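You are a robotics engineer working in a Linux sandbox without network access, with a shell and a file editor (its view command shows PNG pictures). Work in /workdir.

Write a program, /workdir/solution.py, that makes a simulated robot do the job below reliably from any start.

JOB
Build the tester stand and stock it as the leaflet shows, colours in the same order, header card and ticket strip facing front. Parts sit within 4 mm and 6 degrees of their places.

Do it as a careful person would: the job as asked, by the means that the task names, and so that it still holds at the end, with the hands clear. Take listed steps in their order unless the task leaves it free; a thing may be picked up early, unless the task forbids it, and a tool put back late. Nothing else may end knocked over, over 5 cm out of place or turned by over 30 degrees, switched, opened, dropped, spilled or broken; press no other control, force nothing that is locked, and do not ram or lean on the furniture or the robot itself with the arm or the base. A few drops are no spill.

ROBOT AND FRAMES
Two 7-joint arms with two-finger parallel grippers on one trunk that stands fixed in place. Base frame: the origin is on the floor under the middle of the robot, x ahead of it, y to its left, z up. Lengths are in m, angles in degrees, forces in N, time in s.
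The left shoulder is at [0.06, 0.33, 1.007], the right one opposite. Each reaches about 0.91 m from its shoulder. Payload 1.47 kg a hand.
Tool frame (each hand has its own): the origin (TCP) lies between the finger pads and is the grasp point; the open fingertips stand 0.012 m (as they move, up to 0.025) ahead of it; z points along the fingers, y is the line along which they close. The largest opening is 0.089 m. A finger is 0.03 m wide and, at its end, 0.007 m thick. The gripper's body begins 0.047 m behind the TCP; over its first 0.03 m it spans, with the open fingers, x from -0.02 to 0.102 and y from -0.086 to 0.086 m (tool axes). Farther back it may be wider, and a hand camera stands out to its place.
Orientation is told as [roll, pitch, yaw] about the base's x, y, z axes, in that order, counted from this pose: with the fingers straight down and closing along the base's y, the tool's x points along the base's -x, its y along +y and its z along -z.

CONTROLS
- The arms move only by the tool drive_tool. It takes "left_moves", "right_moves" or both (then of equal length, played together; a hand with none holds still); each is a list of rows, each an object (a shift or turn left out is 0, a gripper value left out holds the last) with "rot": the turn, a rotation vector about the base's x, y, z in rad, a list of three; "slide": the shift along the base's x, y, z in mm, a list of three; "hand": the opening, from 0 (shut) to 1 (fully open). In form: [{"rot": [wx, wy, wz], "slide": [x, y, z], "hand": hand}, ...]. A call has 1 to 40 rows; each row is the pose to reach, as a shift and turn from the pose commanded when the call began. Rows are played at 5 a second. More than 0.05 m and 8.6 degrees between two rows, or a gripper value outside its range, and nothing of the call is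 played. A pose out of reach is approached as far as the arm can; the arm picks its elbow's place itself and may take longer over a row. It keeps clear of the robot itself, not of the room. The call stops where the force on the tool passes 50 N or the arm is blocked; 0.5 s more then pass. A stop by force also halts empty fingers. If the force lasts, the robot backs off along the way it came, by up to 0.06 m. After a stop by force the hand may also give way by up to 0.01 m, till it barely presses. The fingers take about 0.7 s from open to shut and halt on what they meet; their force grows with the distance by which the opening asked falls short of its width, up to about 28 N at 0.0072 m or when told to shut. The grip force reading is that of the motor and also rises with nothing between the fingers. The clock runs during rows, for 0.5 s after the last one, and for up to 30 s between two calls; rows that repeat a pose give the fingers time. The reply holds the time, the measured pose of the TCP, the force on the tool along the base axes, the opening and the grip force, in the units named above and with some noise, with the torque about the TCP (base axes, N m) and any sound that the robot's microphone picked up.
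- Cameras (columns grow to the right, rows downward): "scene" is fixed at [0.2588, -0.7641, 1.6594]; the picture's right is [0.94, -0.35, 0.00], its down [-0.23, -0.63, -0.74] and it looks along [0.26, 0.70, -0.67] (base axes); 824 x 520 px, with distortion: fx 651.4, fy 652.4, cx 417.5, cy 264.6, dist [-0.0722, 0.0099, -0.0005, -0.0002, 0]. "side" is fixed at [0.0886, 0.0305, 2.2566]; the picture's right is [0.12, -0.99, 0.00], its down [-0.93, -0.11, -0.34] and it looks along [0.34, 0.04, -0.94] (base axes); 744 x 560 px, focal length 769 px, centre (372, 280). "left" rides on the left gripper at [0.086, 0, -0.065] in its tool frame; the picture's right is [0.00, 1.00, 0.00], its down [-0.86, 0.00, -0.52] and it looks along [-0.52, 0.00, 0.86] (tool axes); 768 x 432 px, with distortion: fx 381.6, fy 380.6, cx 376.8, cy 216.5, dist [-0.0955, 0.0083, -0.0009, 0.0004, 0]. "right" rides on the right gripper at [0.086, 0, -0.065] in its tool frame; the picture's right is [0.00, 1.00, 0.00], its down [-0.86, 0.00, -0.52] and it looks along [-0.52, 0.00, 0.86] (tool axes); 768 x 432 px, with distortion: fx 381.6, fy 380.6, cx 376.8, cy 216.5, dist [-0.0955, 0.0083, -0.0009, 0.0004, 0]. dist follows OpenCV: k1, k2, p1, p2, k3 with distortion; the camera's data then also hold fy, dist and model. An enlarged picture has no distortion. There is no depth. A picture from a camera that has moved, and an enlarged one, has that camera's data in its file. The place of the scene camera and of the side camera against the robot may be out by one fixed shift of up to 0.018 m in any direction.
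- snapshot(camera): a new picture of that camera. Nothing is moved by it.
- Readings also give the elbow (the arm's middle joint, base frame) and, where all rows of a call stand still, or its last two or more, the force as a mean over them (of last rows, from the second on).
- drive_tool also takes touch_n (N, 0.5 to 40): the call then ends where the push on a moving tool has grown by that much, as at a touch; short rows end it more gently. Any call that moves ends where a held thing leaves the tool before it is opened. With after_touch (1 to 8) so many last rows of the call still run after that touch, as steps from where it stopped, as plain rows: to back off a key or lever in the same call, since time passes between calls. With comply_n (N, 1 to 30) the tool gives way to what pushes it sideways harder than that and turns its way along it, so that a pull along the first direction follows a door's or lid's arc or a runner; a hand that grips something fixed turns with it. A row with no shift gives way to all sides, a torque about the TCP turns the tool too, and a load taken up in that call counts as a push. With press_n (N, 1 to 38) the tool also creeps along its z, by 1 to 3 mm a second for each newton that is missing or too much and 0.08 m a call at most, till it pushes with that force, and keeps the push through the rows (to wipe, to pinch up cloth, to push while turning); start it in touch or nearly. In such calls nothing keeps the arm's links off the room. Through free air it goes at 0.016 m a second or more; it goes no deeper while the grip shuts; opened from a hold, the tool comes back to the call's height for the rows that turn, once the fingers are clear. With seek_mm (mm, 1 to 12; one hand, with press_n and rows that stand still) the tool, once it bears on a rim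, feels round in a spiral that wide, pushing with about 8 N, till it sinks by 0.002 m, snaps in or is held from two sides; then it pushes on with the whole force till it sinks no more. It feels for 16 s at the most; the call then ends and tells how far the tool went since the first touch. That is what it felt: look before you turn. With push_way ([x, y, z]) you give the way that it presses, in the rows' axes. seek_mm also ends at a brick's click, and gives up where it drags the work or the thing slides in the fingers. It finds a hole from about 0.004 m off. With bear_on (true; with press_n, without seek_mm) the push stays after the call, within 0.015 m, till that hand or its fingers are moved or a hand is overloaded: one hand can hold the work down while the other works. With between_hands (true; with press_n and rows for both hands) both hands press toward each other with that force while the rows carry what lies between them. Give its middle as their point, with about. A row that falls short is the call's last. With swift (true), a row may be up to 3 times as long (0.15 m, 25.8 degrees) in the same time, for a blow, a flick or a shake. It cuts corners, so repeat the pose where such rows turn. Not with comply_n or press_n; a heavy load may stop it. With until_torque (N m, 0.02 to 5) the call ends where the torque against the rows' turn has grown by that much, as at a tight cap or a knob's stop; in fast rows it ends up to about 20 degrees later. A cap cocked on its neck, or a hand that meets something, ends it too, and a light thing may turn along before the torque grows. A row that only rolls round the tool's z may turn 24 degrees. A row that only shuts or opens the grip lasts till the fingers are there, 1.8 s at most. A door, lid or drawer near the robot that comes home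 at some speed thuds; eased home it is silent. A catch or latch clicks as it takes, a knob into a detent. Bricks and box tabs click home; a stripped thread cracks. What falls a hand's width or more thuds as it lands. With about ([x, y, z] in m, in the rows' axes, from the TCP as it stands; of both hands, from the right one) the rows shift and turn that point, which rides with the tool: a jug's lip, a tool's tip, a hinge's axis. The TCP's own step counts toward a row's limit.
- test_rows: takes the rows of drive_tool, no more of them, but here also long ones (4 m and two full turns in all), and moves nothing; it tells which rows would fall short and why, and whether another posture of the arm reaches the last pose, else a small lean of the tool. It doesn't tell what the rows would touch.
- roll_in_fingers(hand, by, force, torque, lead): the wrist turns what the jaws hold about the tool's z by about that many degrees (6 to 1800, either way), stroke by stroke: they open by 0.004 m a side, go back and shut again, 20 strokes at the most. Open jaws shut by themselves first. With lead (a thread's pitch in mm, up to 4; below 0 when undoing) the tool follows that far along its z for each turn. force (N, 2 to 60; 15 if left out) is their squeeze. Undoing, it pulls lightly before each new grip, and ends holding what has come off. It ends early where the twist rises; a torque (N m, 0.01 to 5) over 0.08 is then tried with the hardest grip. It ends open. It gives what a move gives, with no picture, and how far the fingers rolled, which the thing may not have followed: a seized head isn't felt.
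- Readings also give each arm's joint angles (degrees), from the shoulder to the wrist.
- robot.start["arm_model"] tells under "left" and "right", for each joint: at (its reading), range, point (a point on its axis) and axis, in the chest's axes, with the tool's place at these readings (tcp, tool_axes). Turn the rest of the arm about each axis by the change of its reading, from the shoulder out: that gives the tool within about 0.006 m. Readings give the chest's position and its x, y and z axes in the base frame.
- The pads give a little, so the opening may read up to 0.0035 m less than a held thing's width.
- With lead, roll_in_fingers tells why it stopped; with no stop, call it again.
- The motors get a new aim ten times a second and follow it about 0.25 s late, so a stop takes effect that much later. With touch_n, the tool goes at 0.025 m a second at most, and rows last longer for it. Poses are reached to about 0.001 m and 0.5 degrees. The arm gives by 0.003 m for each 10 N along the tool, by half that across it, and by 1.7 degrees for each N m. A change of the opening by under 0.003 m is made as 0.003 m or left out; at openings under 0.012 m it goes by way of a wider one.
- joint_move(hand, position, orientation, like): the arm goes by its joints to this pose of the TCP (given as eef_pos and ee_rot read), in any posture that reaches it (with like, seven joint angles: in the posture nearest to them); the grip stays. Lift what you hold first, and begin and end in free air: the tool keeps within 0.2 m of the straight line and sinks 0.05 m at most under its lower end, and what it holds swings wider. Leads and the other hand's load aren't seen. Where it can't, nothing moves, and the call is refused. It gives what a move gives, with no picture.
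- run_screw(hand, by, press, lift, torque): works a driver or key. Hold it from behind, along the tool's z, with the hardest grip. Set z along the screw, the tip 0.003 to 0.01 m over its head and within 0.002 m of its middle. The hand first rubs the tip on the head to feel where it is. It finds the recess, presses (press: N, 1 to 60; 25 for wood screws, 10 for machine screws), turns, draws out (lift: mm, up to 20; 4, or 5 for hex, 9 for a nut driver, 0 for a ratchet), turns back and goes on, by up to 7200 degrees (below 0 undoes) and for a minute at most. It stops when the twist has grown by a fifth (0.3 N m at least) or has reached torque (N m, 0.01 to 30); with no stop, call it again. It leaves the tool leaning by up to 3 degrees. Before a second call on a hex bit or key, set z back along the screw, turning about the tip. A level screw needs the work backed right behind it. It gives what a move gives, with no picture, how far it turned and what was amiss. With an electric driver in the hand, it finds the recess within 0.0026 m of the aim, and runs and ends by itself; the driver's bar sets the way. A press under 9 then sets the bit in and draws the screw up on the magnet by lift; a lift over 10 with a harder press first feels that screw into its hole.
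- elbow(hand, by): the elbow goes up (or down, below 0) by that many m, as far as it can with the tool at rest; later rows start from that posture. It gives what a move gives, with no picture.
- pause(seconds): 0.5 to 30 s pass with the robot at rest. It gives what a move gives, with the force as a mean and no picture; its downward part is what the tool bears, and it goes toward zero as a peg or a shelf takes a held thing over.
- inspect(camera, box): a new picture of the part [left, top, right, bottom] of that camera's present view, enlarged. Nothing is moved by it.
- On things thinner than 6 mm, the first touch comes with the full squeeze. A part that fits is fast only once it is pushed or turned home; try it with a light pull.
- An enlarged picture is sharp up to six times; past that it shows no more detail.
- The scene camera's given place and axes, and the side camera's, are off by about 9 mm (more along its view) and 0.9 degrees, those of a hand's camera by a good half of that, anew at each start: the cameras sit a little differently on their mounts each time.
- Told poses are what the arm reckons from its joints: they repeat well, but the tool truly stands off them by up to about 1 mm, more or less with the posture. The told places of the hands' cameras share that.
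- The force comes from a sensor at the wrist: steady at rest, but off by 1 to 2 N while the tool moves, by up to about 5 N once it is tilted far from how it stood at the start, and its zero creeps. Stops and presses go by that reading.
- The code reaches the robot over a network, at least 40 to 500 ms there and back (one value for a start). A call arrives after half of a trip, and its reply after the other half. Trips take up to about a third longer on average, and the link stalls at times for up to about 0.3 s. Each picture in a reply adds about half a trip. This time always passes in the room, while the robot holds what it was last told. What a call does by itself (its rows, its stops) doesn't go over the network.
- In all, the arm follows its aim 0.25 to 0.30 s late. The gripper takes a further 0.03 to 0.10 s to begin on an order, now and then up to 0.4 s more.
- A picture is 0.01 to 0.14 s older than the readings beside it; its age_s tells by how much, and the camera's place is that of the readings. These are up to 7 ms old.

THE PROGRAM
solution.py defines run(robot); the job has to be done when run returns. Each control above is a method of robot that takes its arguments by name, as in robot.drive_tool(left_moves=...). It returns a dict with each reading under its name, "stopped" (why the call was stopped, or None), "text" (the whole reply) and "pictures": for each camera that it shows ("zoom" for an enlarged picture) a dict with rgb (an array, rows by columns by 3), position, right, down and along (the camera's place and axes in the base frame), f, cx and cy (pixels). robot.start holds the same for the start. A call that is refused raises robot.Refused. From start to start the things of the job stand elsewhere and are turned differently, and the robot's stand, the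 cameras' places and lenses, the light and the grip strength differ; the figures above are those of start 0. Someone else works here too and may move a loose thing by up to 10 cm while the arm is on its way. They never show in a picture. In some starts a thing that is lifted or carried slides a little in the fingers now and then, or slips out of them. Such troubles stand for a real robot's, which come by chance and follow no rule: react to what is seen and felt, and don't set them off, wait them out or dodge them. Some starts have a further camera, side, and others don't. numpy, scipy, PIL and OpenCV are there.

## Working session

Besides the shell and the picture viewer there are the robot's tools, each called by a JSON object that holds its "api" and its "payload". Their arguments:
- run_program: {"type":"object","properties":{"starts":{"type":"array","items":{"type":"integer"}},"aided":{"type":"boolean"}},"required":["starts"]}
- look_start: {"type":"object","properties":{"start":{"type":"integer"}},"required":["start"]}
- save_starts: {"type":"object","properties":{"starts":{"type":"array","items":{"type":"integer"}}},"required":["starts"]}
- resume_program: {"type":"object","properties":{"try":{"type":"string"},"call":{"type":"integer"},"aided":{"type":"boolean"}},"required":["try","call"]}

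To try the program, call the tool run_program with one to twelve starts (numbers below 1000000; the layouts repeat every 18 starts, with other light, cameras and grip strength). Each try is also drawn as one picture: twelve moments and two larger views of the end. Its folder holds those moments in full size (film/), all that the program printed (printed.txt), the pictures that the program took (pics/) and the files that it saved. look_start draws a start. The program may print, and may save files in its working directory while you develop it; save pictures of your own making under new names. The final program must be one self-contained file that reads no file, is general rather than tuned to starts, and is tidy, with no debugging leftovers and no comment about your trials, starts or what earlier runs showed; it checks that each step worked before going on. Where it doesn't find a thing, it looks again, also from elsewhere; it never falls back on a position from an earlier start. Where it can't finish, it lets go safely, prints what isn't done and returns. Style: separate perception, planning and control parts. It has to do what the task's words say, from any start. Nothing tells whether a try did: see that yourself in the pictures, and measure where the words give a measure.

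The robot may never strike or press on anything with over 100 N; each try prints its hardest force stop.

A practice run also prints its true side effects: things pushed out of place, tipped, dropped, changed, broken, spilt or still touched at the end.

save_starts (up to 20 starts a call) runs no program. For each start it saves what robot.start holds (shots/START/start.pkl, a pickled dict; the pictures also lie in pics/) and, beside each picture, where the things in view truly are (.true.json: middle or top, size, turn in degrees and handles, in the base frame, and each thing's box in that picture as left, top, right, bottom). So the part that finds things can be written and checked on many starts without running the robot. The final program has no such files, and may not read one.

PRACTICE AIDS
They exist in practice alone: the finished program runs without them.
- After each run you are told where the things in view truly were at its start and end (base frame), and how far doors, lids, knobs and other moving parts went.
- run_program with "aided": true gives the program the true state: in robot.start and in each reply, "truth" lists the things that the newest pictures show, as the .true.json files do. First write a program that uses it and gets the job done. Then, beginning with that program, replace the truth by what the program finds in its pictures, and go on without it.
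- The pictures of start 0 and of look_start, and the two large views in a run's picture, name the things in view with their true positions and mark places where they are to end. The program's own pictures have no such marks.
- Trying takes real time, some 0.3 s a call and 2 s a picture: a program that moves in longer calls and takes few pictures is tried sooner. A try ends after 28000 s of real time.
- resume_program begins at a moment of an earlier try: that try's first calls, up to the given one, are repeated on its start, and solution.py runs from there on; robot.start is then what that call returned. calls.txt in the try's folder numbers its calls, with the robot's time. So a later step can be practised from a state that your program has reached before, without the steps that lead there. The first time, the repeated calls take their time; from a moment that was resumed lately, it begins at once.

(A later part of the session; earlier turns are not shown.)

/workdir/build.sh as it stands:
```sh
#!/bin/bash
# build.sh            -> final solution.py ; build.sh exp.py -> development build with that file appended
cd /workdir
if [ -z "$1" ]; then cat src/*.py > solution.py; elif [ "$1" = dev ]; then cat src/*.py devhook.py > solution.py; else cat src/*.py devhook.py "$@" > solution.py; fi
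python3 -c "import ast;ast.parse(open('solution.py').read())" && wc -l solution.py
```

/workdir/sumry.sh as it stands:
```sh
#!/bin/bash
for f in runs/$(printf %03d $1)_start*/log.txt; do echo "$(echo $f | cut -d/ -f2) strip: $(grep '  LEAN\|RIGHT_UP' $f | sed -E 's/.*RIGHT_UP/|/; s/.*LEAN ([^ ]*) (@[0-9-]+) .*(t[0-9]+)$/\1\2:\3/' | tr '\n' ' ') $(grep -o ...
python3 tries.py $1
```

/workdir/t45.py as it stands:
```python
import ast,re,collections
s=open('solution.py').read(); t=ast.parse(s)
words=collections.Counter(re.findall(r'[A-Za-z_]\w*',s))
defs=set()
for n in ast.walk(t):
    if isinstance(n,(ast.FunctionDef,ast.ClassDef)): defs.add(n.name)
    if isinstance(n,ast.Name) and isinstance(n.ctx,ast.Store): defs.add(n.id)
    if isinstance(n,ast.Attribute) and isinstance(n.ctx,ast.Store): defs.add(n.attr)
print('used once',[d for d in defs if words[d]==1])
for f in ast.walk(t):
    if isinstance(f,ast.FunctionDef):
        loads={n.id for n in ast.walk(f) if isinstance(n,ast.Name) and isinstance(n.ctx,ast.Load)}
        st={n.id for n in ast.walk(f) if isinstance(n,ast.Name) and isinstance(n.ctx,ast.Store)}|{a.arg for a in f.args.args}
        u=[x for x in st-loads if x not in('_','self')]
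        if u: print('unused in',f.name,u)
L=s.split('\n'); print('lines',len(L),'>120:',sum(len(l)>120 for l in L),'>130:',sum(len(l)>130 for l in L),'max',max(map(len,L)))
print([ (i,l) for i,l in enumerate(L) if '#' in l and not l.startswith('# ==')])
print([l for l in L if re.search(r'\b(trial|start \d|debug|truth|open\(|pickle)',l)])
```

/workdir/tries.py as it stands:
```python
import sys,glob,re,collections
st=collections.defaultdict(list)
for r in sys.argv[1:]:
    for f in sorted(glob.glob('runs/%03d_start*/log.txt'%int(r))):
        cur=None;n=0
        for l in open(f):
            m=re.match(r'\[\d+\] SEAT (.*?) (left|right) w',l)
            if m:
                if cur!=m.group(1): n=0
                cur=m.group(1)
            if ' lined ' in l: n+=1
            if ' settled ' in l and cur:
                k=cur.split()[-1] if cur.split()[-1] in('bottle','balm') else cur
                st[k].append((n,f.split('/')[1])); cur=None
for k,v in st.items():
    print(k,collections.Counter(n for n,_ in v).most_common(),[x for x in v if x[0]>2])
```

{"api": "run_program", "payload": {"starts": [130,131,132,133,134,135,136,137], "aided": true}}

```text
start 130: the program ran to its end; ended at 970 s after 482 calls; force stops 0; side effects: none; picture: runs/036_start130/film.png
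truly, at the start (base frame, m): stand plinth middle [0.616, 0.059, 0.749], turned -2.0 degrees; stand side middle [0.732, 0.418, 0.8], turned -90.0 degrees; stand side middle [0.732, 0.286, 0.8], turned -90.0 degrees; riser block middle [0.415, 0.393, 0.756], turned 114.0 degrees; small-hole shelf middle [0.606, 0.352, 0.763], turned -90.0 degrees; large-hole shelf middle [0.678, 0.352, 0.763], turned -90.0 degrees; header card middle [0.769, 0.352, 0.784], turned -90.0 degrees; ticket strip middle [0.576, -0.225, 0.76], turned -90.0 degrees; red tester bottle middle [0.696, -0.273, 0.789], turned -90.0 degrees; red lip balm middle [0.582, -0.13, 0.778], turned -69.0 degrees; yellow tester bottle middle [0.696, -0.129, 0.789], turned -90.0 degrees; yellow lip balm middle [0.561, -0.341, 0.778], turned -46.0 degrees; green tester bottle middle [0.696, -0.321, 0.789], turned -90.0 degrees; green lip balm middle [0.634, -0.129, 0.78], turned -90.0 degrees; blue tester bottle middle [0.696, -0.177, 0.789], turned -90.0 degrees; blue lip balm middle [0.712, -0.385, 0.774], turned 52.0 degrees
truly, at the end (base frame, m): stand plinth middle [0.401, 0.046, 0.749], turned -91.0 degrees; stand side middle [0.405, -0.056, 0.802], turned -1.0 degrees; stand side middle [0.408, 0.148, 0.802], turned -1.0 degrees; riser block middle [0.423, 0.046, 0.768], turned 89.0 degrees; small-hole shelf middle [0.376, 0.047, 0.787], turned -91.0 degrees; large-hole shelf middle [0.424, 0.046, 0.821], turned -91.0 degrees; header card middle [0.456, 0.045, 0.866], turned -91.0 degrees; ticket strip middle [0.341, 0.048, 0.764], turned -91.0 degrees; red tester bottle middle [0.425, 0.118, 0.828], turned -47.0 degrees; red lip balm middle [0.375, 0.119, 0.792], turned -34.0 degrees; yellow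 tester bottle middle [0.425, 0.082, 0.828], turned -65.0 degrees; yellow lip balm middle [0.375, 0.082, 0.792], turned 11.0 degrees; green tester bottle middle [0.423, 0.046, 0.828], turned -53.0 degrees; green lip balm middle [0.375, 0.047, 0.792], turned -64.0 degrees; blue tester bottle middle [0.422, 0.011, 0.828], turned -67.0 degrees; blue lip balm middle [0.374, 0.011, 0.792], turned 110.0 degrees
The stand is built and stocked.

start 131: the program ran to its end; ended at 827 s after 490 calls; force stops 0; side effects: none; picture: runs/036_start131/film.png
truly, at the start (base frame, m): stand plinth middle [0.692, 0.007, 0.749], turned -165.0 degrees; stand side middle [0.784, 0.36, 0.8], turned -87.0 degrees; stand side middle [0.792, 0.229, 0.8], turned -87.0 degrees; riser block middle [0.596, 0.283, 0.76], turned -87.0 degrees; small-hole shelf middle [0.662, 0.287, 0.763], turned -87.0 degrees; large-hole shelf middle [0.734, 0.291, 0.763], turned -87.0 degrees; header card middle [0.825, 0.297, 0.784], turned -87.0 degrees; ticket strip middle [0.626, -0.275, 0.76], turned -90.0 degrees; red tester bottle middle [0.746, -0.323, 0.789], turned -90.0 degrees; red lip balm middle [0.655, -0.19, 0.778], turned -70.0 degrees; yellow tester bottle middle [0.746, -0.179, 0.789], turned -90.0 degrees; yellow lip balm middle [0.621, -0.373, 0.778], turned 114.0 degrees; green tester bottle middle [0.655, -0.436, 0.783], turned 83.0 degrees; green lip balm middle [0.606, -0.164, 0.778], turned -21.0 degrees; blue tester bottle middle [0.746, -0.227, 0.789], turned -90.0 degrees; blue lip balm middle [0.708, -0.433, 0.774], turned -97.0 degrees
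truly, at the end (base frame, m): stand plinth middle [0.429, 0.01, 0.749], turned -91.0 degrees; stand side middle [0.434, -0.093, 0.802], turned -1.0 degrees; stand side middle [0.437, 0.111, 0.802], turned -1.0 degrees; riser block middle [0.452, 0.01, 0.768], turned -91.0 degrees; small-hole shelf middle [0.405, 0.01, 0.787], turned -91.0 degrees; large-hole shelf middle [0.452, 0.01, 0.821], turned -91.0 degrees; header card middle [0.485, 0.008, 0.866], turned -91.0 degrees; ticket strip middle [0.37, 0.011, 0.764], turned -91.0 degrees; red tester bottle middle [0.454, 0.081, 0.828], turned -53.0 degrees; red lip balm middle [0.405, 0.083, 0.792], turned -34.0 degrees; yellow tester bottle middle [0.452, 0.044, 0.828], turned -55.0 degrees; yellow lip balm middle [0.405, 0.047, 0.792], turned 168.0 degrees; green tester bottle middle [0.451, 0.01, 0.828], turned 130.0 degrees; green lip balm middle [0.404, 0.011, 0.792], turned 1.0 degrees; blue tester bottle middle [0.451, -0.026, 0.828], turned -58.0 degrees; blue lip balm middle [0.403, -0.025, 0.792], turned -45.0 degrees
The stand is built and stocked.

start 132: the program ran to its end; ended at 835 s after 484 calls; force stops 0; side effects: none; picture: runs/036_start132/film.png
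truly, at the start (base frame, m): stand plinth middle [0.571, 0.157, 0.749], turned -147.0 degrees; stand side middle [0.732, 0.518, 0.8], turned -90.0 degrees; stand side middle [0.732, 0.386, 0.8], turned -90.0 degrees; riser block middle [0.54, 0.452, 0.76], turned -90.0 degrees; small-hole shelf middle [0.606, 0.452, 0.763], turned -90.0 degrees; large-hole shelf middle [0.678, 0.452, 0.763], turned -90.0 degrees; header card middle [0.769, 0.452, 0.784], turned -90.0 degrees; ticket strip middle [0.576, -0.125, 0.76], turned -90.0 degrees; red tester bottle middle [0.696, -0.173, 0.789], turned -90.0 degrees; red lip balm middle [0.561, -0.238, 0.778], turned 7.0 degrees; yellow tester bottle middle [0.696, -0.029, 0.789], turned -90.0 degrees; yellow lip balm middle [0.634, -0.221, 0.78], turned -90.0 degrees; green tester bottle middle [0.696, -0.125, 0.789], turned -141.0 degrees; green lip balm middle [0.634, -0.029, 0.78], turned -90.0 degrees; blue tester bottle middle [0.696, -0.077, 0.789], turned -90.0 degrees; blue lip balm middle [0.66, -0.284, 0.774], turned 162.0 degrees
truly, at the end (base frame, m): stand plinth middle [0.4, 0.091, 0.749], turned -91.0 degrees; stand side middle [0.408, 0.193, 0.802], turned -1.0 degrees; stand side middle [0.406, -0.012, 0.802], turned -1.0 degrees; riser block middle [0.423, 0.091, 0.768], turned -91.0 degrees; small-hole shelf middle [0.375, 0.091, 0.787], turned -91.0 degrees; large-hole shelf middle [0.423, 0.09, 0.821], turned -90.0 degrees; header card middle [0.456, 0.09, 0.866], turned -91.0 degrees; ticket strip middle [0.34, 0.091, 0.764], turned -91.0 degrees; red tester bottle middle [0.422, 0.163, 0.828], turned -47.0 degrees; red lip balm middle [0.376, 0.162, 0.792], turned 56.0 degrees; yellow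 tester bottle middle [0.422, 0.126, 0.828], turned -59.0 degrees; yellow lip balm middle [0.375, 0.127, 0.792], turned -34.0 degrees; green tester bottle middle [0.423, 0.09, 0.828], turned -112.0 degrees; green lip balm middle [0.374, 0.091, 0.792], turned -57.0 degrees; blue tester bottle middle [0.422, 0.054, 0.828], turned -63.0 degrees; blue lip balm middle [0.375, 0.055, 0.792], turned -158.0 degrees
The stand is built and stocked.

start 133: the program ran to its end; ended at 901 s after 474 calls; force stops 0; side effects: none; picture: runs/036_start133/film.png
truly, at the start (base frame, m): stand plinth middle [0.56, 0.068, 0.749], turned -137.0 degrees; stand side middle [0.736, 0.42, 0.8], turned -91.0 degrees; stand side middle [0.733, 0.288, 0.8], turned -91.0 degrees; riser block middle [0.542, 0.358, 0.76], turned -91.0 degrees; small-hole shelf middle [0.608, 0.356, 0.763], turned -91.0 degrees; large-hole shelf middle [0.68, 0.355, 0.763], turned -91.0 degrees; header card middle [0.772, 0.353, 0.784], turned -91.0 degrees; ticket strip middle [0.576, -0.225, 0.76], turned -90.0 degrees; red tester bottle middle [0.688, -0.391, 0.783], turned 53.0 degrees; red lip balm middle [0.566, -0.12, 0.778], turned -46.0 degrees; yellow tester bottle middle [0.696, -0.129, 0.789], turned -90.0 degrees; yellow lip balm middle [0.618, -0.389, 0.774], turned 123.0 degrees; green tester bottle middle [0.696, -0.321, 0.789], turned -90.0 degrees; green lip balm middle [0.698, -0.269, 0.78], turned 98.0 degrees; blue tester bottle middle [0.696, -0.177, 0.789], turned -90.0 degrees; blue lip balm middle [0.605, -0.246, 0.778], turned -140.0 degrees
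truly, at the end (base frame, m): stand plinth middle [0.399, 0.06, 0.749], turned -91.0 degrees; stand side middle [0.405, -0.042, 0.802], turned -1.0 degrees; stand side middle [0.407, 0.162, 0.802], turned -1.0 degrees; riser block middle [0.422, 0.06, 0.768], turned -91.0 degrees; small-hole shelf middle [0.375, 0.061, 0.787], turned -91.0 degrees; large-hole shelf middle [0.422, 0.06, 0.821], turned -91.0 degrees; header card middle [0.455, 0.06, 0.866], turned -91.0 degrees; ticket strip middle [0.34, 0.06, 0.764], turned -91.0 degrees; red tester bottle middle [0.422, 0.131, 0.828], turned 106.0 degrees; red lip balm middle [0.376, 0.133, 0.792], turned -11.0 degrees; yellow tester bottle middle [0.422, 0.096, 0.828], turned -60.0 degrees; yellow lip balm middle [0.375, 0.097, 0.792], turned 173.0 degrees; green tester bottle middle [0.422, 0.06, 0.828], turned -41.0 degrees; green lip balm middle [0.374, 0.061, 0.792], turned 144.0 degrees; blue tester bottle middle [0.422, 0.024, 0.828], turned -59.0 degrees; blue lip balm middle [0.373, 0.025, 0.792], turned -102.0 degrees
The stand is built and stocked.

start 134: the program ran to its end; ended at 825 s after 478 calls; force stops 0; side effects: none; picture: runs/036_start134/film.png
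truly, at the start (base frame, m): stand plinth middle [0.557, 0.072, 0.749], turned 147.0 degrees; stand side middle [0.732, 0.418, 0.8], turned -90.0 degrees; stand side middle [0.732, 0.286, 0.8], turned -90.0 degrees; riser block middle [0.54, 0.352, 0.76], turned -90.0 degrees; small-hole shelf middle [0.606, 0.352, 0.763], turned -90.0 degrees; large-hole shelf middle [0.678, 0.352, 0.763], turned -90.0 degrees; header card middle [0.769, 0.352, 0.784], turned -90.0 degrees; ticket strip middle [0.574, -0.21, 0.76], turned -92.0 degrees; red tester bottle middle [0.692, -0.263, 0.789], turned -92.0 degrees; red lip balm middle [0.625, -0.384, 0.774], turned 52.0 degrees; yellow tester bottle middle [0.699, -0.119, 0.789], turned -92.0 degrees; yellow lip balm middle [0.563, -0.377, 0.774], turned -1.0 degrees; green tester bottle middle [0.69, -0.311, 0.789], turned -92.0 degrees; green lip balm middle [0.586, -0.125, 0.778], turned 157.0 degrees; blue tester bottle middle [0.696, -0.167, 0.789], turned -92.0 degrees; blue lip balm middle [0.63, -0.261, 0.78], turned -77.0 degrees
truly, at the end (base frame, m): stand plinth middle [0.401, 0.054, 0.749], turned -90.0 degrees; stand side middle [0.407, 0.156, 0.802], turned 0.0 degrees; stand side middle [0.407, -0.048, 0.802], turned 0.0 degrees; riser block middle [0.423, 0.054, 0.768], turned -90.0 degrees; small-hole shelf middle [0.376, 0.054, 0.787], turned -90.0 degrees; large-hole shelf middle [0.423, 0.054, 0.821], turned -90.0 degrees; header card middle [0.456, 0.054, 0.866], turned -90.0 degrees; ticket strip middle [0.341, 0.054, 0.764], turned -90.0 degrees; red tester bottle middle [0.423, 0.127, 0.828], turned -47.0 degrees; red lip balm middle [0.374, 0.126, 0.792], turned 115.0 degrees; yellow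 tester bottle middle [0.423, 0.089, 0.828], turned -69.0 degrees; yellow lip balm middle [0.374, 0.09, 0.792], turned 56.0 degrees; green tester bottle middle [0.423, 0.054, 0.828], turned -65.0 degrees; green lip balm middle [0.375, 0.054, 0.792], turned -170.0 degrees; blue tester bottle middle [0.423, 0.018, 0.828], turned -63.0 degrees; blue lip balm middle [0.375, 0.018, 0.792], turned -34.0 degrees
The stand is built and stocked.

start 135: the program ran to its end; ended at 971 s after 507 calls; force stops 0; side effects: none; picture: runs/036_start135/film.png
truly, at the start (base frame, m): stand plinth middle [0.584, 0.024, 0.749], turned 14.0 degrees; stand side middle [0.734, 0.411, 0.8], turned -90.0 degrees; stand side middle [0.734, 0.279, 0.8], turned -90.0 degrees; riser block middle [0.542, 0.345, 0.76], turned -90.0 degrees; small-hole shelf middle [0.608, 0.345, 0.763], turned -90.0 degrees; large-hole shelf middle [0.68, 0.345, 0.763], turned -90.0 degrees; header card middle [0.771, 0.345, 0.784], turned -90.0 degrees; ticket strip middle [0.576, -0.225, 0.76], turned -90.0 degrees; red tester bottle middle [0.696, -0.273, 0.789], turned -90.0 degrees; red lip balm middle [0.629, -0.367, 0.774], turned -95.0 degrees; yellow tester bottle middle [0.702, -0.381, 0.783], turned 155.0 degrees; yellow lip balm middle [0.604, -0.322, 0.778], turned -180.0 degrees; green tester bottle middle [0.696, -0.321, 0.789], turned -90.0 degrees; green lip balm middle [0.584, -0.139, 0.778], turned -179.0 degrees; blue tester bottle middle [0.696, -0.177, 0.789], turned -90.0 degrees; blue lip balm middle [0.634, -0.225, 0.78], turned -90.0 degrees
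truly, at the end (base frame, m): stand plinth middle [0.401, 0.048, 0.749], turned -89.0 degrees; stand side middle [0.409, -0.054, 0.802], turned 1.0 degrees; stand side middle [0.406, 0.15, 0.802], turned 1.0 degrees; riser block middle [0.423, 0.048, 0.768], turned -89.0 degrees; small-hole shelf middle [0.376, 0.048, 0.787], turned -89.0 degrees; large-hole shelf middle [0.423, 0.048, 0.821], turned -89.0 degrees; header card middle [0.457, 0.049, 0.866], turned -89.0 degrees; ticket strip middle [0.341, 0.047, 0.764], turned -89.0 degrees; red tester bottle middle [0.422, 0.121, 0.828], turned -56.0 degrees; red lip balm middle [0.375, 0.12, 0.792], turned -33.0 degrees; yellow tester bottle middle [0.422, 0.084, 0.828], turned -159.0 degrees; yellow lip balm middle [0.375, 0.084, 0.792], turned -123.0 degrees; green tester bottle middle [0.423, 0.048, 0.828], turned -52.0 degrees; green lip balm middle [0.376, 0.048, 0.792], turned -147.0 degrees; blue tester bottle middle [0.423, 0.013, 0.828], turned -68.0 degrees; blue lip balm middle [0.376, 0.012, 0.792], turned -55.0 degrees
The stand is built and stocked.

start 136: the program ran to its end; ended at 895 s after 491 calls; force stops 0; side effects: none; picture: runs/036_start136/film.png
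truly, at the start (base frame, m): stand plinth middle [0.609, -0.047, 0.749], turned -34.0 degrees; stand side middle [0.79, 0.311, 0.8], turned -91.0 degrees; stand side middle [0.787, 0.179, 0.8], turned -91.0 degrees; riser block middle [0.596, 0.249, 0.76], turned -91.0 degrees; small-hole shelf middle [0.662, 0.248, 0.763], turned -91.0 degrees; large-hole shelf middle [0.734, 0.246, 0.763], turned -91.0 degrees; header card middle [0.826, 0.244, 0.784], turned -91.0 degrees; ticket strip middle [0.626, -0.325, 0.76], turned -90.0 degrees; red tester bottle middle [0.746, -0.373, 0.789], turned -90.0 degrees; red lip balm middle [0.684, -0.277, 0.78], turned -90.0 degrees; yellow tester bottle middle [0.746, -0.229, 0.789], turned -90.0 degrees; yellow lip balm middle [0.691, -0.47, 0.774], turned 124.0 degrees; green tester bottle middle [0.746, -0.421, 0.789], turned -90.0 degrees; green lip balm middle [0.684, -0.229, 0.78], turned -90.0 degrees; blue tester bottle middle [0.746, -0.277, 0.789], turned -90.0 degrees; blue lip balm middle [0.64, -0.222, 0.778], turned 66.0 degrees
truly, at the end (base frame, m): stand plinth middle [0.432, -0.041, 0.749], turned -90.0 degrees; stand side middle [0.438, 0.061, 0.802], turned 0.0 degrees; stand side middle [0.439, -0.143, 0.802], turned 0.0 degrees; riser block middle [0.454, -0.04, 0.768], turned -90.0 degrees; small-hole shelf middle [0.407, -0.041, 0.787], turned -90.0 degrees; large-hole shelf middle [0.454, -0.041, 0.821], turned -90.0 degrees; header card middle [0.488, -0.041, 0.866], turned -90.0 degrees; ticket strip middle [0.372, -0.041, 0.764], turned -90.0 degrees; red tester bottle middle [0.453, 0.031, 0.828], turned -54.0 degrees; red lip balm middle [0.406, 0.031, 0.792], turned -41.0 degrees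; yellow tester bottle middle [0.454, -0.005, 0.828], turned -54.0 degrees; yellow lip balm middle [0.407, -0.005, 0.792], turned 175.0 degrees; green tester bottle middle [0.454, -0.041, 0.828], turned -55.0 degrees; green lip balm middle [0.406, -0.04, 0.792], turned -56.0 degrees; blue tester bottle middle [0.455, -0.077, 0.828], turned -56.0 degrees; blue lip balm middle [0.406, -0.077, 0.792], turned 95.0 degrees
The stand is built and stocked.

start 137: the program ran to its end; ended at 804 s after 480 calls; force stops 0; side effects: none; picture: runs/036_start137/film.png
truly, at the start (base frame, m): stand plinth middle [0.605, 0.059, 0.749], turned -29.0 degrees; stand side middle [0.732, 0.418, 0.8], turned -90.0 degrees; stand side middle [0.732, 0.286, 0.8], turned -90.0 degrees; riser block middle [0.54, 0.352, 0.76], turned -90.0 degrees; small-hole shelf middle [0.606, 0.352, 0.763], turned -90.0 degrees; large-hole shelf middle [0.678, 0.352, 0.763], turned -90.0 degrees; header card middle [0.769, 0.352, 0.784], turned -90.0 degrees; ticket strip middle [0.576, -0.225, 0.76], turned -90.0 degrees; red tester bottle middle [0.696, -0.273, 0.789], turned -90.0 degrees; red lip balm middle [0.601, -0.365, 0.774], turned 48.0 degrees; yellow tester bottle middle [0.696, -0.129, 0.789], turned -90.0 degrees; yellow lip balm middle [0.606, -0.195, 0.778], turned 168.0 degrees; green tester bottle middle [0.696, -0.321, 0.789], turned -90.0 degrees; green lip balm middle [0.634, -0.129, 0.78], turned -90.0 degrees; blue tester bottle middle [0.565, -0.321, 0.787], turned -22.0 degrees; blue lip balm middle [0.646, -0.391, 0.774], turned 94.0 degrees
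truly, at the end (base frame, m): stand plinth middle [0.4, 0.051, 0.749], turned -89.0 degrees; stand side middle [0.408, -0.05, 0.802], turned 1.0 degrees; stand side middle [0.405, 0.153, 0.802], turned 1.0 degrees; riser block middle [0.422, 0.051, 0.768], turned -89.0 degrees; small-hole shelf middle [0.375, 0.052, 0.787], turned -89.0 degrees; large-hole shelf middle [0.423, 0.052, 0.821], turned -89.0 degrees; header card middle [0.456, 0.053, 0.866], turned -89.0 degrees; ticket strip middle [0.341, 0.05, 0.764], turned -89.0 degrees; red tester bottle middle [0.421, 0.125, 0.828], turned -48.0 degrees; red lip balm middle [0.373, 0.124, 0.792], turned 112.0 degrees; yellow tester bottle middle [0.422, 0.089, 0.828], turned -62.0 degrees; yellow lip balm middle [0.374, 0.088, 0.792], turned -163.0 degrees; green tester bottle middle [0.422, 0.052, 0.828], turned -49.0 degrees; green lip balm middle [0.374, 0.052, 0.792], turned -56.0 degrees; blue tester bottle middle [0.422, 0.016, 0.828], turned 22.0 degrees; blue lip balm middle [0.374, 0.016, 0.792], turned 147.0 degrees
The stand is built and stocked.
```

```bash
cd /workdir && ./sumry.sh 36
```

```text
036_start130 strip: | -3.0@15:t8 0.1@14:t0 | 0.5@15:t0  faults []  END t 970.0 cpu 70 MB 254
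036_start131 strip: | -2.9@14:t8 0.4@14:t0 | 0.5@12:t0  faults []  END t 827.0 cpu 70 MB 254
036_start132 strip: | -2.9@13:t8 0.6@13:t0 | 0.8@16:t0  faults []  END t 834.7 cpu 71 MB 252
036_start133 strip: | -3.4@14:t8 0.2@14:t0 | 0.8@10:t0  faults []  END t 900.9 cpu 70 MB 257
036_start134 strip: | -3.4@15:t8 0.0@15:t0 | 0.6@17:t0  faults []  END t 824.5 cpu 70 MB 254
036_start135 strip: | -3.2@15:t8 0.3@15:t0 | 0.2@13:t0  faults []  END t 970.8 cpu 71 MB 255
036_start136 strip: | -3.2@14:t8 0.4@14:t0 | 0.5@14:t0  faults []  END t 895.3 cpu 72 MB 257
036_start137 strip: | -3.1@14:t8 0.5@14:t0 | 0.5@14:t0  faults []  END t 803.5 cpu 72 MB 253
riser [(1, 6), (2, 1), (3, 1)] [(3, '036_start135')]
right side [(1, 8)] []
left side [(1, 8)] []
low shelf [(1, 8)] []
high shelf [(1, 8)] []
bottle [(1, 40)] []
balm [(1, 40)] []
ticket strip [(1, 8)] []
header card [(1, 8)] []
```

```bash
cd /workdir && cat src/00_head.py; sed -n '1,78p' src/25_parts.py; cat src/37_leaflet.py src/38_scene.py
```

```text
"""Builds the tester stand and stocks it as its leaflet shows.

Perception fits models of the parts to the pictures of the hands' cameras, planning chooses grasps and
free paths among them, and control moves the arms. The job runs through the leaflet's steps: it measures
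each part in the hand against the stand, lowers it by touch and checks its seat before going on.
"""

import itertools
from dataclasses import dataclass, replace
from functools import cached_property, lru_cache

import cv2
import numpy as np
from scipy.ndimage import gaussian_filter1d
from scipy.spatial.transform import Rotation

# Part frames: x along the stand (to the right as seen from its front), y to the back, z up from the foot.
COLOURS = ("red", "yellow", "green", "blue", "purple")
HOLES = np.arange(-2, 3) * 36.0
SIDE_X = 102.0
TRAY_RIM = 16.0
PAD_THICKNESS = 7.0
SLOT_DEPTH, SLOT_WIDTH = 12.0, 5.4
FULL_LEAN = 4.7  # how far the ticket strip's top goes aside when it tips in that slot
PARTS_TRAY_FRONT = -97.0
LEAFLET_DOT_HEIGHT, LEAFLET_DOT_PITCH = 52.0, 13.75
SIDE_OUTLINE = [(-56, 0), (56, 0), (56, 112), (51.4, 112), (51.4, 92), (46.8, 92), (46.8, 112), (40, 112), (40, 72),
                (24, 72), (24, 84), (8, 84), (8, 72), (-8, 72), (-8, 38), (-24, 38), (-24, 50), (-40, 50), (-40, 38),
                (-56, 38)]


def rectangle(half, front, back, z=0):
    return [(-half, front, z), (half, front, z), (half, back, z), (-half, back, z)]


def block_shape(length, depth, height, colour, pitch, rounding=0.0):
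    """Rounded edges make the ends look shorter by so much."""
    shape, x, y = Shape(colour), length / 2, depth / 2
    shape.painted_box((-x, -y, 0), (x, y, height), pitch)
    shape.prism(rectangle(x - rounding, -y, y), height * Z)
    return shape


def plinth_shape():
    shape = block_shape(240, 140, 18, "teal", 40)
    for x in (-SIDE_X, SIDE_X):
        shape.opening((x - 3.6, x + 3.6), (-50.6, 62.6), 18, 12)
    shape.opening((-60.8, 60.8), (-60 - SLOT_WIDTH / 2, -60 + SLOT_WIDTH / 2), 18, SLOT_DEPTH)
    shape.opening((-90.8, 90.8), (4.2, 39.8), 18, 6)
    return shape


def side_shape():
    shape = Shape("wood")
    shape.prism([(-3, y, z) for y, z in SIDE_OUTLINE], 6 * X)
    for (front, back), (low, high) in (((-56, -8), (0, 38)), ((-40, -24), (38, 50)), ((-8, 56), (0, 72)),
                                       ((8, 24), (72, 84)), ((40, 56), (72, 112))):
        shape.painted_box((-3, front, low), (3, back, high), 20)
    return shape


def shelf_shape(hole):
    shape = Shape("white")
    shape.box((-116, -21, 0), (116, 21, 6))
    shape.prism(rectangle(116, -21, 21), 6 * Z)
    for z, face in ((6, Z), (0, -Z)):
        rails = [(x, y, z) for x in spots(-116, 116, 22) for y in (-17, 17)]
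        webs = [(x + sign * (hole / 2 + 2), 0, z) for x in HOLES for sign in (-1, 1)]
        shape.paint("white", rails + webs, 250 * face)
        for x in HOLES:
            shape.circle((x, 0, z), hole / 2, face, "white", 6)
    for x in (-SIDE_X, SIDE_X):
        shape.opening((x - 4.05, x + 4.05), (-8.85, 8.85), 6, 6)
    return shape


def header_shape():
    shape = Shape("teal")
    notches = [(x + dx, z) for x in (-SIDE_X, SIDE_X) for dx, z in ((-3.5, 0), (-3.5, 12), (3.5, 12), (3.5, 0))]
    shape.prism([(x, 2, z) for x, z in [(-116, 0)] + notches + [(116, 0), (116, 80), (-116, 80)]], -4 * Y)
    shape.painted_box((-116, -2, 0), (116, 2, 80), 26)
    return shape


def round_shape(colour, cylinders):
    """Cylinders on one another, each given as (radius, low, high, colour)."""
    shape = Shape(colour)
    for cylinder in cylinders:
        shape.cylinder(*cylinder)
    for (radius, low, high, paint), face in ((cylinders[0], -Z), (cylinders[-1], Z)):
        shape.paint(paint, (high if face[2] > 0 else low) * Z + 0.6 * radius * ring(6), 0.52 * radius ** 2 * face)
    return shape


def colour_dots(view, known):
    """The small round patches of stock colours in a view: (colour, pixel, diameter)."""
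    clear, dots = np.isinf(view.depth_map(known)), []
    for colour in COLOURS:
        _, _, stats, middles = cv2.connectedComponentsWithStats(np.uint8(view.mask(colour) * clear > 0.4))
        for (_, _, width, height, area), middle in zip(stats[1:], middles[1:]):
            if area > 10 and area > 0.6 * width * height and 0.5 < width / height < 2:
                dots.append((colour, middle, 2 * np.sqrt(area / np.pi)))
    return dots


def rows_of_dots(view, known):
    """The leaflet's plan shows the stock as five evenly spaced dots. Yields the colours of each
    such row from left to right, with their pixels."""
    dots = colour_dots(view, known)
    for first, last in itertools.combinations(dots, 2):
        spacing = np.linalg.norm(last[1] - first[1]) / 4
        expected = np.linspace(first[1], last[1], 5)
        row = [min(dots, key=lambda dot: np.linalg.norm(dot[1] - place)) for place in expected]
        pixels = np.array([dot[1] for dot in row])
        if (len({dot[0] for dot in row}) == 5 and np.abs(pixels - expected).max() < 0.25 * spacing
                and all(0.33 < dot[2] / spacing < 0.75 for dot in row)):
            rays = unit(view.rays(pixels))
            step = 1 if np.cross(rays[0], rays[-1])[2] < 0 else -1
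            yield [dot[0] for dot in row[::step]], pixels[::step]


# ======================================================================================
# Perception: what is known of the table
# ======================================================================================

TABLE_AREA = np.array([(200, -680), (880, 720)])
TABLE_LEVELS = (725, 755)
GLIMPSED, STILL_THERE, FOUND, SEATED, SURE = 0.28, 0.42, 0.6, 0.75, 0.85
PLAIN, PRINTED = 0.01, 0.03
IN_PARTS_TRAY = {"low shelf": (0, 0), "high shelf": (0, 72), "header card": (0, 163)}


class Scene:
    """The plinth, the parts (a part's pose is None while it is lost) and the trays and leaflet round them."""

    def __init__(self):
        self.plinth = Body("plinth", plinth_shape(), None)
        self.parts, self.built, self.fixtures = [], [], {}

    @property
    def table(self):
        return self.plinth.pose[2, 3]

    def named(self, name):
        return next(part for part in self.parts if part.name == name)

    def stand(self):
        return [self.plinth] + self.built

    def framework(self):
        """The plinth with the riser, sides and shelves, as far as they are built."""
        return self.stand()[:6]

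    def things(self, *without):
        return all_but(without, [self.plinth, *self.parts])

    def loose(self):
        return self.things(*self.stand())

    def lost(self):
        return [part for part in self.parts if part.pose is None]

    def obstacles(self, *without):
        return all_but(without, [self.plinth, *self.parts, *self.fixtures.values()])

    def place_of(self, part):
        """Where the part belongs, given how the parts that guide it really stand."""
        place = self.plinth.pose @ part.seat
        anchors = [(self.named(name), point) for name, point in part.anchors]
        if not anchors or any(guide not in self.built for guide, _ in anchors):
            return place
        drawn = carry(self.plinth.pose, [point for _, point in anchors])
        real = np.array([carry(guide.pose @ inverse(guide.seat), point) for guide, point in anchors])
        angle = np.cross(unit(drawn[-1] - drawn[0]), unit(real[-1] - real[0]))[2]
        return twisted(place, (real - drawn).mean(0) * (1, 1, 0), angle * Z, drawn.mean(0))

    def release_of(self, part):
        """Where the part is to be let go."""
        return self.place_of(part) if part.poise is None else self.place_of(part) @ part.poise

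    def is_home(self, part):
        """Whether the part sits in its place, well within the job's tolerances. One that tips may yet lean there."""
        off = inverse(self.plinth.pose @ part.seat) @ part.pose
        spin = 0 if part.shape.barrels else abs(wrap(yaw_of(off), 360 / len(part.turns)))
        point, most_tilt = (np.zeros(3), 12) if part.tips else (part.shape.middle, 4.5)
        return np.linalg.norm(carry(off, point) - point) < 3.3 and tilt_of(off) < most_tilt and spin < 4.5

    def shift_stand(self, pose):
        """Put the plinth at this pose, with all that is built on it."""
        motion = pose @ inverse(self.plinth.pose)
        for body in self.stand():
            body.pose = motion @ body.pose

    def note_trays(self):
        """Place the trays by the parts that they hold."""
        guesses = []
        for name, offset in IN_PARTS_TRAY.items():
            pose = facing_robot(self.named(name).pose) @ shift(*np.negative(offset))
            guesses.append((pose[0, 3], pose[1, 3], yaw_of(pose)))
        x, y, yaw = np.median(guesses, 0)
        self.fixtures["parts tray"] = Body("parts tray", parts_tray_shape(), flat(x, y, self.table, yaw))
        strip = facing_robot(self.named("ticket strip").pose)
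        self.fixtures["stock tray"] = Body("stock tray", stock_tray_shape(), flat(*strip[:2, 3], self.table, yaw_of(strip)))

    def note_leaflet(self, view):
        """The stock's colours from left to right, if this view shows the leaflet's plan."""
        for colours, pixels in rows_of_dots(view, self.things()):
            dots = view.on_level(pixels, self.table + LEAFLET_DOT_HEIGHT)
            along = (dots[-1] - dots[0]) / 4
            if abs(np.linalg.norm(along) - LEAFLET_DOT_PITCH) < 1.5:
                pose = flat(*dots.mean(0), np.degrees(np.arctan2(along[1], along[0])))
                self.fixtures["leaflet"] = Body("leaflet", leaflet_shape(), pose)
                return colours
        return None


def all_but(without, bodies):
    """Those of the bodies whose places are known, less some."""
    names = {body.name for body in without if body is not None}
    return [body for body in bodies if body.pose is not None and body.name not in names]


def facing_robot(pose):
    """The pose, or the same turned half round: whichever has its front (-y) toward the robot."""
    return pose if pose[0, 1] > 0 else pose @ turn(Z, 180)


def misfit(part, place):
    """How far the part's corners are from where they would be at this place."""
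    return carry(part.pose, part.shape.corners) - carry(place, part.shape.corners)


def stands_up(part):
    return tilt_of(part.pose) < 25
```

```bash
cd /workdir && cat src/35_search.py; sed -n '1,130p;160,213p' src/39_measure.py
```

```text
# ======================================================================================
# Perception: finding parts by their colours
# ======================================================================================

UPRIGHT = (np.eye(4),)


class Search:
    """Looks for shapes in some views. Known bodies may hide them, and account for their own colours."""

    def __init__(self, views, known=()):
        self.views, self.known = list(views), list(known)
        self.random = np.random.default_rng(1)
        self._maps = {}

    def explain(self, body):
        self.known.append(body)
        self._maps.clear()

    def _open_depth(self, view, colour):
        """At each pixel, up to what distance a new thing of this colour would show."""
        if (view, colour) not in self._maps:
            struck = [body for body in self.known if any(alike(colour, other) for other in body.shape.colours)]
            self._maps[view, colour] = view.depth_map(self.known, struck)
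        return self._maps[view, colour]

    def _lookup(self, view, colour, poses, points):
        """At each of the points under each of the poses: whether it is in plain view, and has the colour."""
        points = points @ poses[:, :3, :3].transpose(0, 2, 1) + poses[:, None, :3, 3]
        pixels = view.project(points)
        spot = np.clip(np.rint(pixels).astype(int), 0, view.size - 1)
        column, row = spot[..., 0], spot[..., 1]
        in_front = np.linalg.norm(points - view.eye, axis=-1) < self._open_depth(view, colour)[row, column] + 6
        return in_front & view.within(pixels), view.mask(colour)[row, column]

    def assess(self, shape, poses, views=None):
        """For each of these poses: how well the shape's colours fill its outline and end there (up to 1),
        and how many full views of it the pictures add up to."""
        total, coverage = 0.0, 0.0
        for view in views or self.views:
            eye = np.einsum("nji,nj->ni", poses[:, :3, :3], view.eye - poses[:, :3, 3])
            sight = unit(eye - shape.middle)
            hits, seen, area = 0.0, 1e-6, 1e-6
            for colour, skin in shape.skin.items():
                facing = np.maximum(sight @ skin[:, 1].T, 0)
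                clear, found = self._lookup(view, colour, poses, skin[:, 0])
                hits, seen = hits + (facing * clear * found).sum(1), seen + (facing * clear).sum(1)
                area = area + facing.sum(1)
            clear, found = self._lookup(view, shape.colour, poses, shape.halo[:, 0])
            outline = clear * ((sight @ shape.halo[:, 1].T) * (sight @ shape.halo[:, 2].T) < 0)
            spill = (outline * found).sum(1) / (outline.sum(1) + 1)
            total, coverage = total + (hits / seen - 0.8 * spill) * seen / area, coverage + seen / area
        return total / (coverage + 0.25), coverage

    def likeness(self, shape, poses, views=None):
        return self.assess(shape, poses, views)[0]

    def coverage(self, body):
        return self.assess(body.shape, body.pose[None])[1][0]

    def _guesses(self, view, shape, stances, levels, count):
        """Poses that put some point of the shape on some pixel of its colour."""
        rows, columns = np.nonzero((view.mask(shape.colour) > 0.6) & (self._open_depth(view, shape.colour) > 0))
        if len(rows) < 12:
            return np.zeros((0, 4, 4))
        pick = self.random.integers(len(rows), size=count)
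        poses = np.array(stances)[self.random.integers(len(stances), size=count)]
        poses = turned(self.random.uniform(0, 360, (count, 1)) * Z) @ poses
        poses[:, 2, 3] += self.random.uniform(*levels, count) - lowest(shape, poses)
        skin = shape.skin[shape.colour][:, 0]
        points = skin[self.random.integers(len(skin), size=count)]
        points = np.einsum("nij,nj->ni", poses[:, :3, :3], points) + poses[:, :3, 3]
        poses[:, :3, 3] += view.on_level(np.c_[columns[pick], rows[pick]], points[:, 2:]) - points
        return poses

    def _vary(self, shape, poses, spread, levels, wobble):
        """Random neighbours of these poses; a third of them are far along the shape's length."""
        count, length = len(poses), shape.sizes.max()
        aside, lengthwise = 4 + length / 30, poses[::3, :3, shape.sizes.argmax()] * (1, 1, 0)
        steps = self.random.normal(0, spread, (count, 6)) * (aside, aside, 2 + wobble / 4, wobble, wobble, 10)
        steps[::3] *= 0.2
        steps[::3, :3] += self.random.normal(0, length / 6, (count, 1))[::3] * lengthwise
        varied = turned(steps[:, 3:]) @ poses
        varied[:, :3, 3] = middles(shape, poses) + steps[:, :3] - varied[:, :3, :3] @ shape.middle
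        rest = lowest(shape, varied)
        varied[:, 2, 3] += np.clip(rest, *levels) - rest
        return varied

    def leaders(self, shape, poses, count, apart):
        """The likeliest few poses that lie some way apart."""
        poses = poses[np.argsort(-self.likeness(shape, poses))]
        long_axes, places = poses[:, :3, shape.sizes.argmax()], middles(shape, poses)
        chosen = [0]
        for k in range(1, len(poses)):
            if len(chosen) == count:
                break
            differs = (np.linalg.norm(places[chosen] - places[k], axis=1)
                       + 30 * np.linalg.norm(long_axes[chosen] - long_axes[k], axis=1))
            if differs.min() > apart:
                chosen.append(k)
        return poses[chosen]

    def candidates(self, shape, stances, levels, area, wobble):
        """A few likely poses. Stances are ways of resting, levels the lowest and highest surface that
        the shape may rest on, area the least and greatest x, y of its middle, wobble (degrees) lets it tip."""
        leaders = []
        for view in self.views:
            poses = self._guesses(view, shape, stances, levels, 2000 + 40 * int(levels[1] - levels[0]))
            places = middles(shape, poses)[:, :2]
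            poses = poses[((places > area[0]) & (places < area[1])).all(1)]
            leaders.append(poses[np.argsort(-self.likeness(shape, poses, [view]))[:50]])
        poses = np.concatenate(leaders)
        if not len(poses):
            return []
        rounds = (1.0, 50, 9), (0.7, 30, 12), (0.5, 16, 21), (0.3, 10, 30), (0.2, 6, 30), (0.1, 4, 30)
        for spread, keep, brood in sorted(rounds * (2 if wobble else 1), reverse=True):
            poses = self.leaders(shape, poses, keep, 14)
            poses = np.concatenate([poses, self._vary(shape, np.repeat(poses, brood, 0), spread, levels, wobble)])
        return list(self.leaders(shape, poses, 3, 14))

    def polish(self, part, poses, slide, rotate, reaches, enough=np.inf):
        """Fit the part's edges from each of these poses. Returns the best pose and its merit,
        which counts both colours and edges."""
        best, best_merit = None, -np.inf
        for pose in poses:
            if best_merit < min(enough, self.likeness(part.shape, pose[None])[0] + 0.7):
                body = part.at(pose)
                freedom = Freedom([body], slide, rotate, anchor=shift(*body.middle()))
                share = fit(self.views, [body], [freedom], self.known, reaches)[body.name]
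                merit = self.likeness(part.shape, body.pose[None])[0] + 0.5 * share
                if merit > best_merit:
                    best, best_merit = body.pose, merit
        return best, best_merit

    def find(self, part, stances, levels, area, wobble=0.0):
        """The part's likeliest pose and its merit."""
        poses = self.candidates(part.shape, stances, levels, area, wobble)
        flips = [np.eye(4)] if part.shape.barrels else half_turns(part.shape, stances is not UPRIGHT)
        poses, tipping = [pose @ flip for pose in poses for flip in flips], 0.5 + wobble / 2
        return self.polish(part, poses, (4, 4, 3), (tipping, tipping, 4), (7, 4, 2))


def turned(rotvecs):
    """Poses for an array of rotation vectors in degrees."""
    poses = np.tile(np.eye(4), (len(rotvecs), 1, 1))
    poses[:, :3, :3] = Rotation.from_rotvec(np.radians(rotvecs)).as_matrix()
    return poses


def middles(shape, poses):
    return poses[:, :3, :3] @ shape.middle + poses[:, :3, 3]


def lowest(shape, poses):
    return poses[:, 2, 3] + (poses[:, 2, :3] @ shape.corners.T).min(1)


def half_turns(shape, any_way_up):
    """The turns about a shape's middle that leave its bounding box as it is."""
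    axes = (0 * Z, Z, X, Y) if any_way_up else (0 * Z, Z)
    return [twisted(np.eye(4), 0, np.pi * axis, shape.middle) for axis in axes]


def fit_mounts(scene, views_by_arm, rise, parts, reaches):
    """Fit the mounts of the hands' cameras, the plinth (whose height may be out by rise) and these parts.
    Returns the share of the plinth's edges that match."""
    freedoms = [Freedom(views, 6, 1) for views in views_by_arm]
    freedoms += [Freedom([part], (4, 4, 0.2), (0.3, 0.3, 2)) for part in parts]
    freedoms += [Freedom([scene.plinth], (10, 10, rise), (0, 0, 4))]
    return fit(sum(views_by_arm, []), [scene.plinth, *parts], freedoms, scene.obstacles(), reaches)["plinth"]


def calibrate(scene, views_by_arm, level_known):
    """Fit the mounts on the plinth alone, from several guesses of its height unless that is known.
    Returns whether the views then agree on it."""
    views, start, results = sum(views_by_arm, []), scene.plinth.pose, []
    for guess in [0] if level_known else range(-18, 19, 9):
        scene.plinth.pose = shift(z=guess) @ start
        for view in views:
            view.pose = view.told
        share = fit_mounts(scene, views_by_arm, 0 if level_known else 10, (), (20, 14, 9, 5, 3, 1.5))
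        results.append((share, scene.plinth.pose, [view.pose for view in views]))
    share, scene.plinth.pose, poses = max(results, key=lambda result: result[0])
    for view, pose in zip(views, poses):
        view.pose = pose
    return share > 0.4


def leanings(part):
    """The part's pose and, for a plate that stands on edge, the same leaning either way."""
    if not part.shape.stands_on_edge or not stands_up(part):
        return [part.pose]
    foot = np.eye(3)[part.shape.sizes[:2].argmax()]
    return [part.pose @ turn(foot, lean) for lean in (0, 4, -4, 8, -8)]


def tippings(body):
    """The pose of a fallen body, and the same tipped either way about the axis that pictures show least."""
    axis = body.pose[:3, 1] if body.shape.barrels else body.pose[:3, body.shape.sizes.argmax()]
    return [twisted(body.pose, 0, np.radians(angle) * axis, body.middle()) for angle in (0, 14, -14, 28, -28)]


def confirm(scene, part, views, least=STILL_THERE):
    """Fit a part, or the plinth, close to where it is thought to be. Returns whether it was seen there."""
    rise, tip = (0, 0) if part is scene.plinth else (0.3 if len(views) == 1 else 1.5, 0.7)
    search = Search(views, scene.obstacles(part))
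    pose, merit = search.polish(part, leanings(part), (4, 4, rise), (tip, tip, 3), (6, 3, 1.5), enough=1.1)
    if merit > least:
        part.pose = pose
    return merit > least


def stood_on_rest(scene, part, pose, search):
    """The best fit, with its merit, of a part that stands near this pose at one of the heights that it can."""
    poses = [shift(z=scene.table + height - pose[2, 3]) @ pose for height in part.rests]
    return search.polish(part, poses, (4, 4, 0.2), (0.5, 0.5, 4), (7, 4, 2))


def fitted_in_place(scene, part, search):
    """The best fit, with its merit, of a part that rests in its guides."""
    return search.polish(part, leanings(part.at(scene.place_of(part))), (1, 1, 0), 1.5, (3, 1.5, 1))


def seek(scene, part, search, area, fallen):
    """Look for a part that stands in the area or, if it may have fallen, lies there in any way.
    Only in its own place can it be sunk into the plinth."""
    def weighed(pose, merit, bonus=0.0):
        sunk = 0.0 if pose is None else -part.at(pose).gap_to([scene.plinth], 0)
        return pose, merit + bonus - 0.05 * max(sunk - 2, 0)

    pose, merit = search.find(part, UPRIGHT, (scene.table, scene.table + max(part.rests) + 2), area)
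    if merit > FOUND:
        pose, merit = stood_on_rest(scene, part, pose, search)
    if fallen:
        seated, seated_merit = fitted_in_place(scene, part, search)
        options = [weighed(pose, merit, 0.08), (seated, seated_merit + 0.08)]
        for wobble, highest in ((0, 22), (10, 90), (10, 40), (10, 60)):
            if wobble == 0 or max(merit for _, merit in options) < 1.15:
                pose, merit = search.find(part, UPRIGHT + part.falls, (scene.table, scene.table + highest), area, wobble)
                if merit > FOUND:
                    tipped = tippings(part.at(levelled(part.shape, pose)))
                    options += [weighed(pose, merit, -0.003 * wobble),
                                weighed(*search.polish(part, tipped, 6, (8, 8, 4), (12, 7, 4, 2, 1.5)))]
        pose, merit = max(options, key=lambda option: option[1])
    if merit > FOUND:
        part.pose = levelled(part.shape, pose)
        search.explain(part)


def levelled(shape, pose):
    """The pose, or one that looks the same: a round part is spun till its y axis lies level,
    and a plain block or shelf counts as the right way up."""
    if shape.barrels and tilt_of(pose) > 3:
        across = unit(np.cross(Z, pose[:3, 2]))
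        return frame(np.stack([np.cross(across, pose[:3, 2]), across, pose[:3, 2]], 1), pose[:3, 3])
    if shape.sizes.argmin() == 2 and tilt_of(pose) > 90:
        return pose @ half_turns(shape, True)[2]
    return pose


def seek_lost(scene, views, area=TABLE_AREA, fallen=False):
    """Look for all lost parts, the big ones first."""
    search = Search(views, scene.obstacles())
    for part in sorted(scene.lost(), key=lambda part: -part.shape.radius):
        seek(scene, part, search, area, fallen)


def seek_stand(scene, views):
    """Find the plinth, with whatever is built on it, where it was or elsewhere. Returns whether it was seen."""
    search, plinth = Search(views, scene.obstacles(*scene.stand())), scene.plinth
    places = [plinth.pose] + search.candidates(plinth.shape, UPRIGHT, (scene.table, scene.table), TABLE_AREA, 0)
    best, best_share = plinth.pose, 0.0
    for pose, angle in itertools.product(places, (0, 180)):
        if best_share < 0.7:
            scene.shift_stand(pose @ turn(Z, angle))
            freedom = Freedom(scene.stand(), (8, 8, 0), (0, 0, 4), anchor=plinth.pose)
            share = np.mean(list(fit(views, scene.framework(), [freedom], scene.obstacles(), (12, 7, 4, 2)).values()))
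            if share > best_share:
                best, best_share = plinth.pose, share
    scene.shift_stand(best if best_share > 0.35 else places[0])
    return best_share > 0.35


def refit_tray(scene, tray, views):
    """Follow a tray that may have been pushed a little."""
    options = [(0.5, tray.pose)]
    for push in itertools.product((0, -12, 12), repeat=2):
        moved = tray.at(tray.pose @ shift(*push))
        share = fit(views, [moved], [Freedom([moved], (8, 8, 0), (0, 0, 4))], scene.obstacles(), (12, 7, 4, 2))[tray.name]
        options.append((share - 0.004 * distance(moved.pose, tray.pose), moved.pose))
    tray.pose = max(options, key=lambda option: option[0])[1]


def refit_stand(scene, views, reaches, part=None, pads=None):
    """Fit the stand and a part that is carried to it; pads is the tool's pose at their middle.
    Returns the shares of the edges that match, by name."""
    stand = scene.stand()
    freedoms = [Freedom(stand, (5, 5, 0), (0, 0, 2), anchor=scene.plinth.pose)]
    freedoms += [Freedom([views[0]], 0.5, 0.1)] + [Freedom([view], 1.5, 0.3) for view in views[1:]]
    if part is not None:
        freedoms += [Freedom([scene.named(name)], (0.3, 0.3, 0.1), 0.2) for name, _ in part.anchors]
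        freedoms += [Freedom([part], (5, 0.3, 5), (0.25, 5, 0.2), anchor=pads)]
    return fit(views, stand + [part] * (part is not None), freedoms, scene.things(), reaches)


def settled(scene, part, views, least):
    """Fit a part that rests in its guides. Returns whether it was seen there."""
    pose, merit = fitted_in_place(scene, part, Search(views, scene.obstacles(part)))
    part.pose = pose if merit > least else scene.place_of(part)
    return merit > least


def lean_in_slot(scene, strip, view):
    """How far back the ticket strip's top is from where it would be upright; None if the strip is not seen.
    In a view steeply down on its face, the gold from the slot's rim to the top edge widens as it leans back."""
    (length, _, height), step = strip.shape.sizes, 0.1
    rim = scene.place_of(strip) @ shift(z=SLOT_DEPTH)
    ys, xs = np.meshgrid(np.arange(-9, 17, step), np.arange(-0.36 * length, 0.36 * length, 2))
    points = carry(rim, np.stack([xs, ys, 0 * xs], -1))
    pixels, eye = view.project(points), carry(inverse(rim), view.eye)
    seen = (view.within(pixels) & unhidden(view.eye, points.reshape(-1, 3), view.blockers).reshape(xs.shape)).all(1)
    if seen.sum() < 5:
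        return None
    gold = np.median(np.log(sample(view.rgb, pixels[seen]) + 8) @ CUES["gold"], 0)
    ground, peak = np.percentile(gold, (10, 100))
    if peak - ground < 0.3:
        return None
    edges = np.flatnonzero(np.diff(gold > (ground + peak) / 2, prepend=False, append=False))
    top_on_rim = step * (edges[1::2] - edges[::2]).max() - SLOT_WIDTH / 2
    return top_on_rim + (eye[1] - top_on_rim) * (height - SLOT_DEPTH) / eye[2] - SLOT_WIDTH / 2


def ink_on(part, view, others):
    """For the face of a plate that the view shows: whether it is the front, the share of it that
    is print, and how high on the plate that lies (0 to 1)."""
    length, thickness, height = part.shape.sizes
    front = carry(inverse(part.pose), view.eye)[1] < 0
    xs, zs = np.meshgrid(np.arange(-0.36 * length, 0.36 * length, 0.5), np.arange(3, height - 3, 0.5))
    points = carry(part.pose, np.stack([xs, np.full(xs.shape, thickness / (-2 if front else 2)), zs], -1))
    pixels = view.project(points)
    seen = view.within(pixels) & unhidden(view.eye, points.reshape(-1, 3), others + view.blockers, 3).reshape(xs.shape)
    level = np.log(cv2.GaussianBlur(sample(view.rgb, pixels).mean(2), (0, 0), 1.2) + 8)
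    ground = cv2.medianBlur(np.uint8(45 * level), 51) / 45
    ink = seen & (np.abs(level - ground) > 0.25)
    return front, ink.sum() / max(seen.sum(), 1), zs[ink].mean() / height if ink.any() else 0.5
```

```bash
cd /workdir && ./build.sh && python3 t45.py | head -2; grep -n -i "truth\|open(\|pickle\|debug\|TODO\|start [0-9]\|run [0-9]" solution.py; md5sum solution.py; cp solution.py final_v1.py; python3 -c "
import random
random.seed(7)
print([18*random.randrange(100,50000)+k for k in range(18)])"; ls runs/036_start137
```

```text
2510 solution.py
used once []
lines 2511 >120: 13 >130: 0 max 125
04bcdcff37ce3a3d658b07d9a6ebf362  solution.py
[383796, 179749, 467552, 769665, 58756, 87251, 633948, 112831, 433178, 689283, 70228, 600401, 255072, 46039, 103190, 513357, 495106, 84221]
calls.txt
film
film.png
log.txt
meta.pkl
pics
printed.txt
raw.txt
solution.py
```

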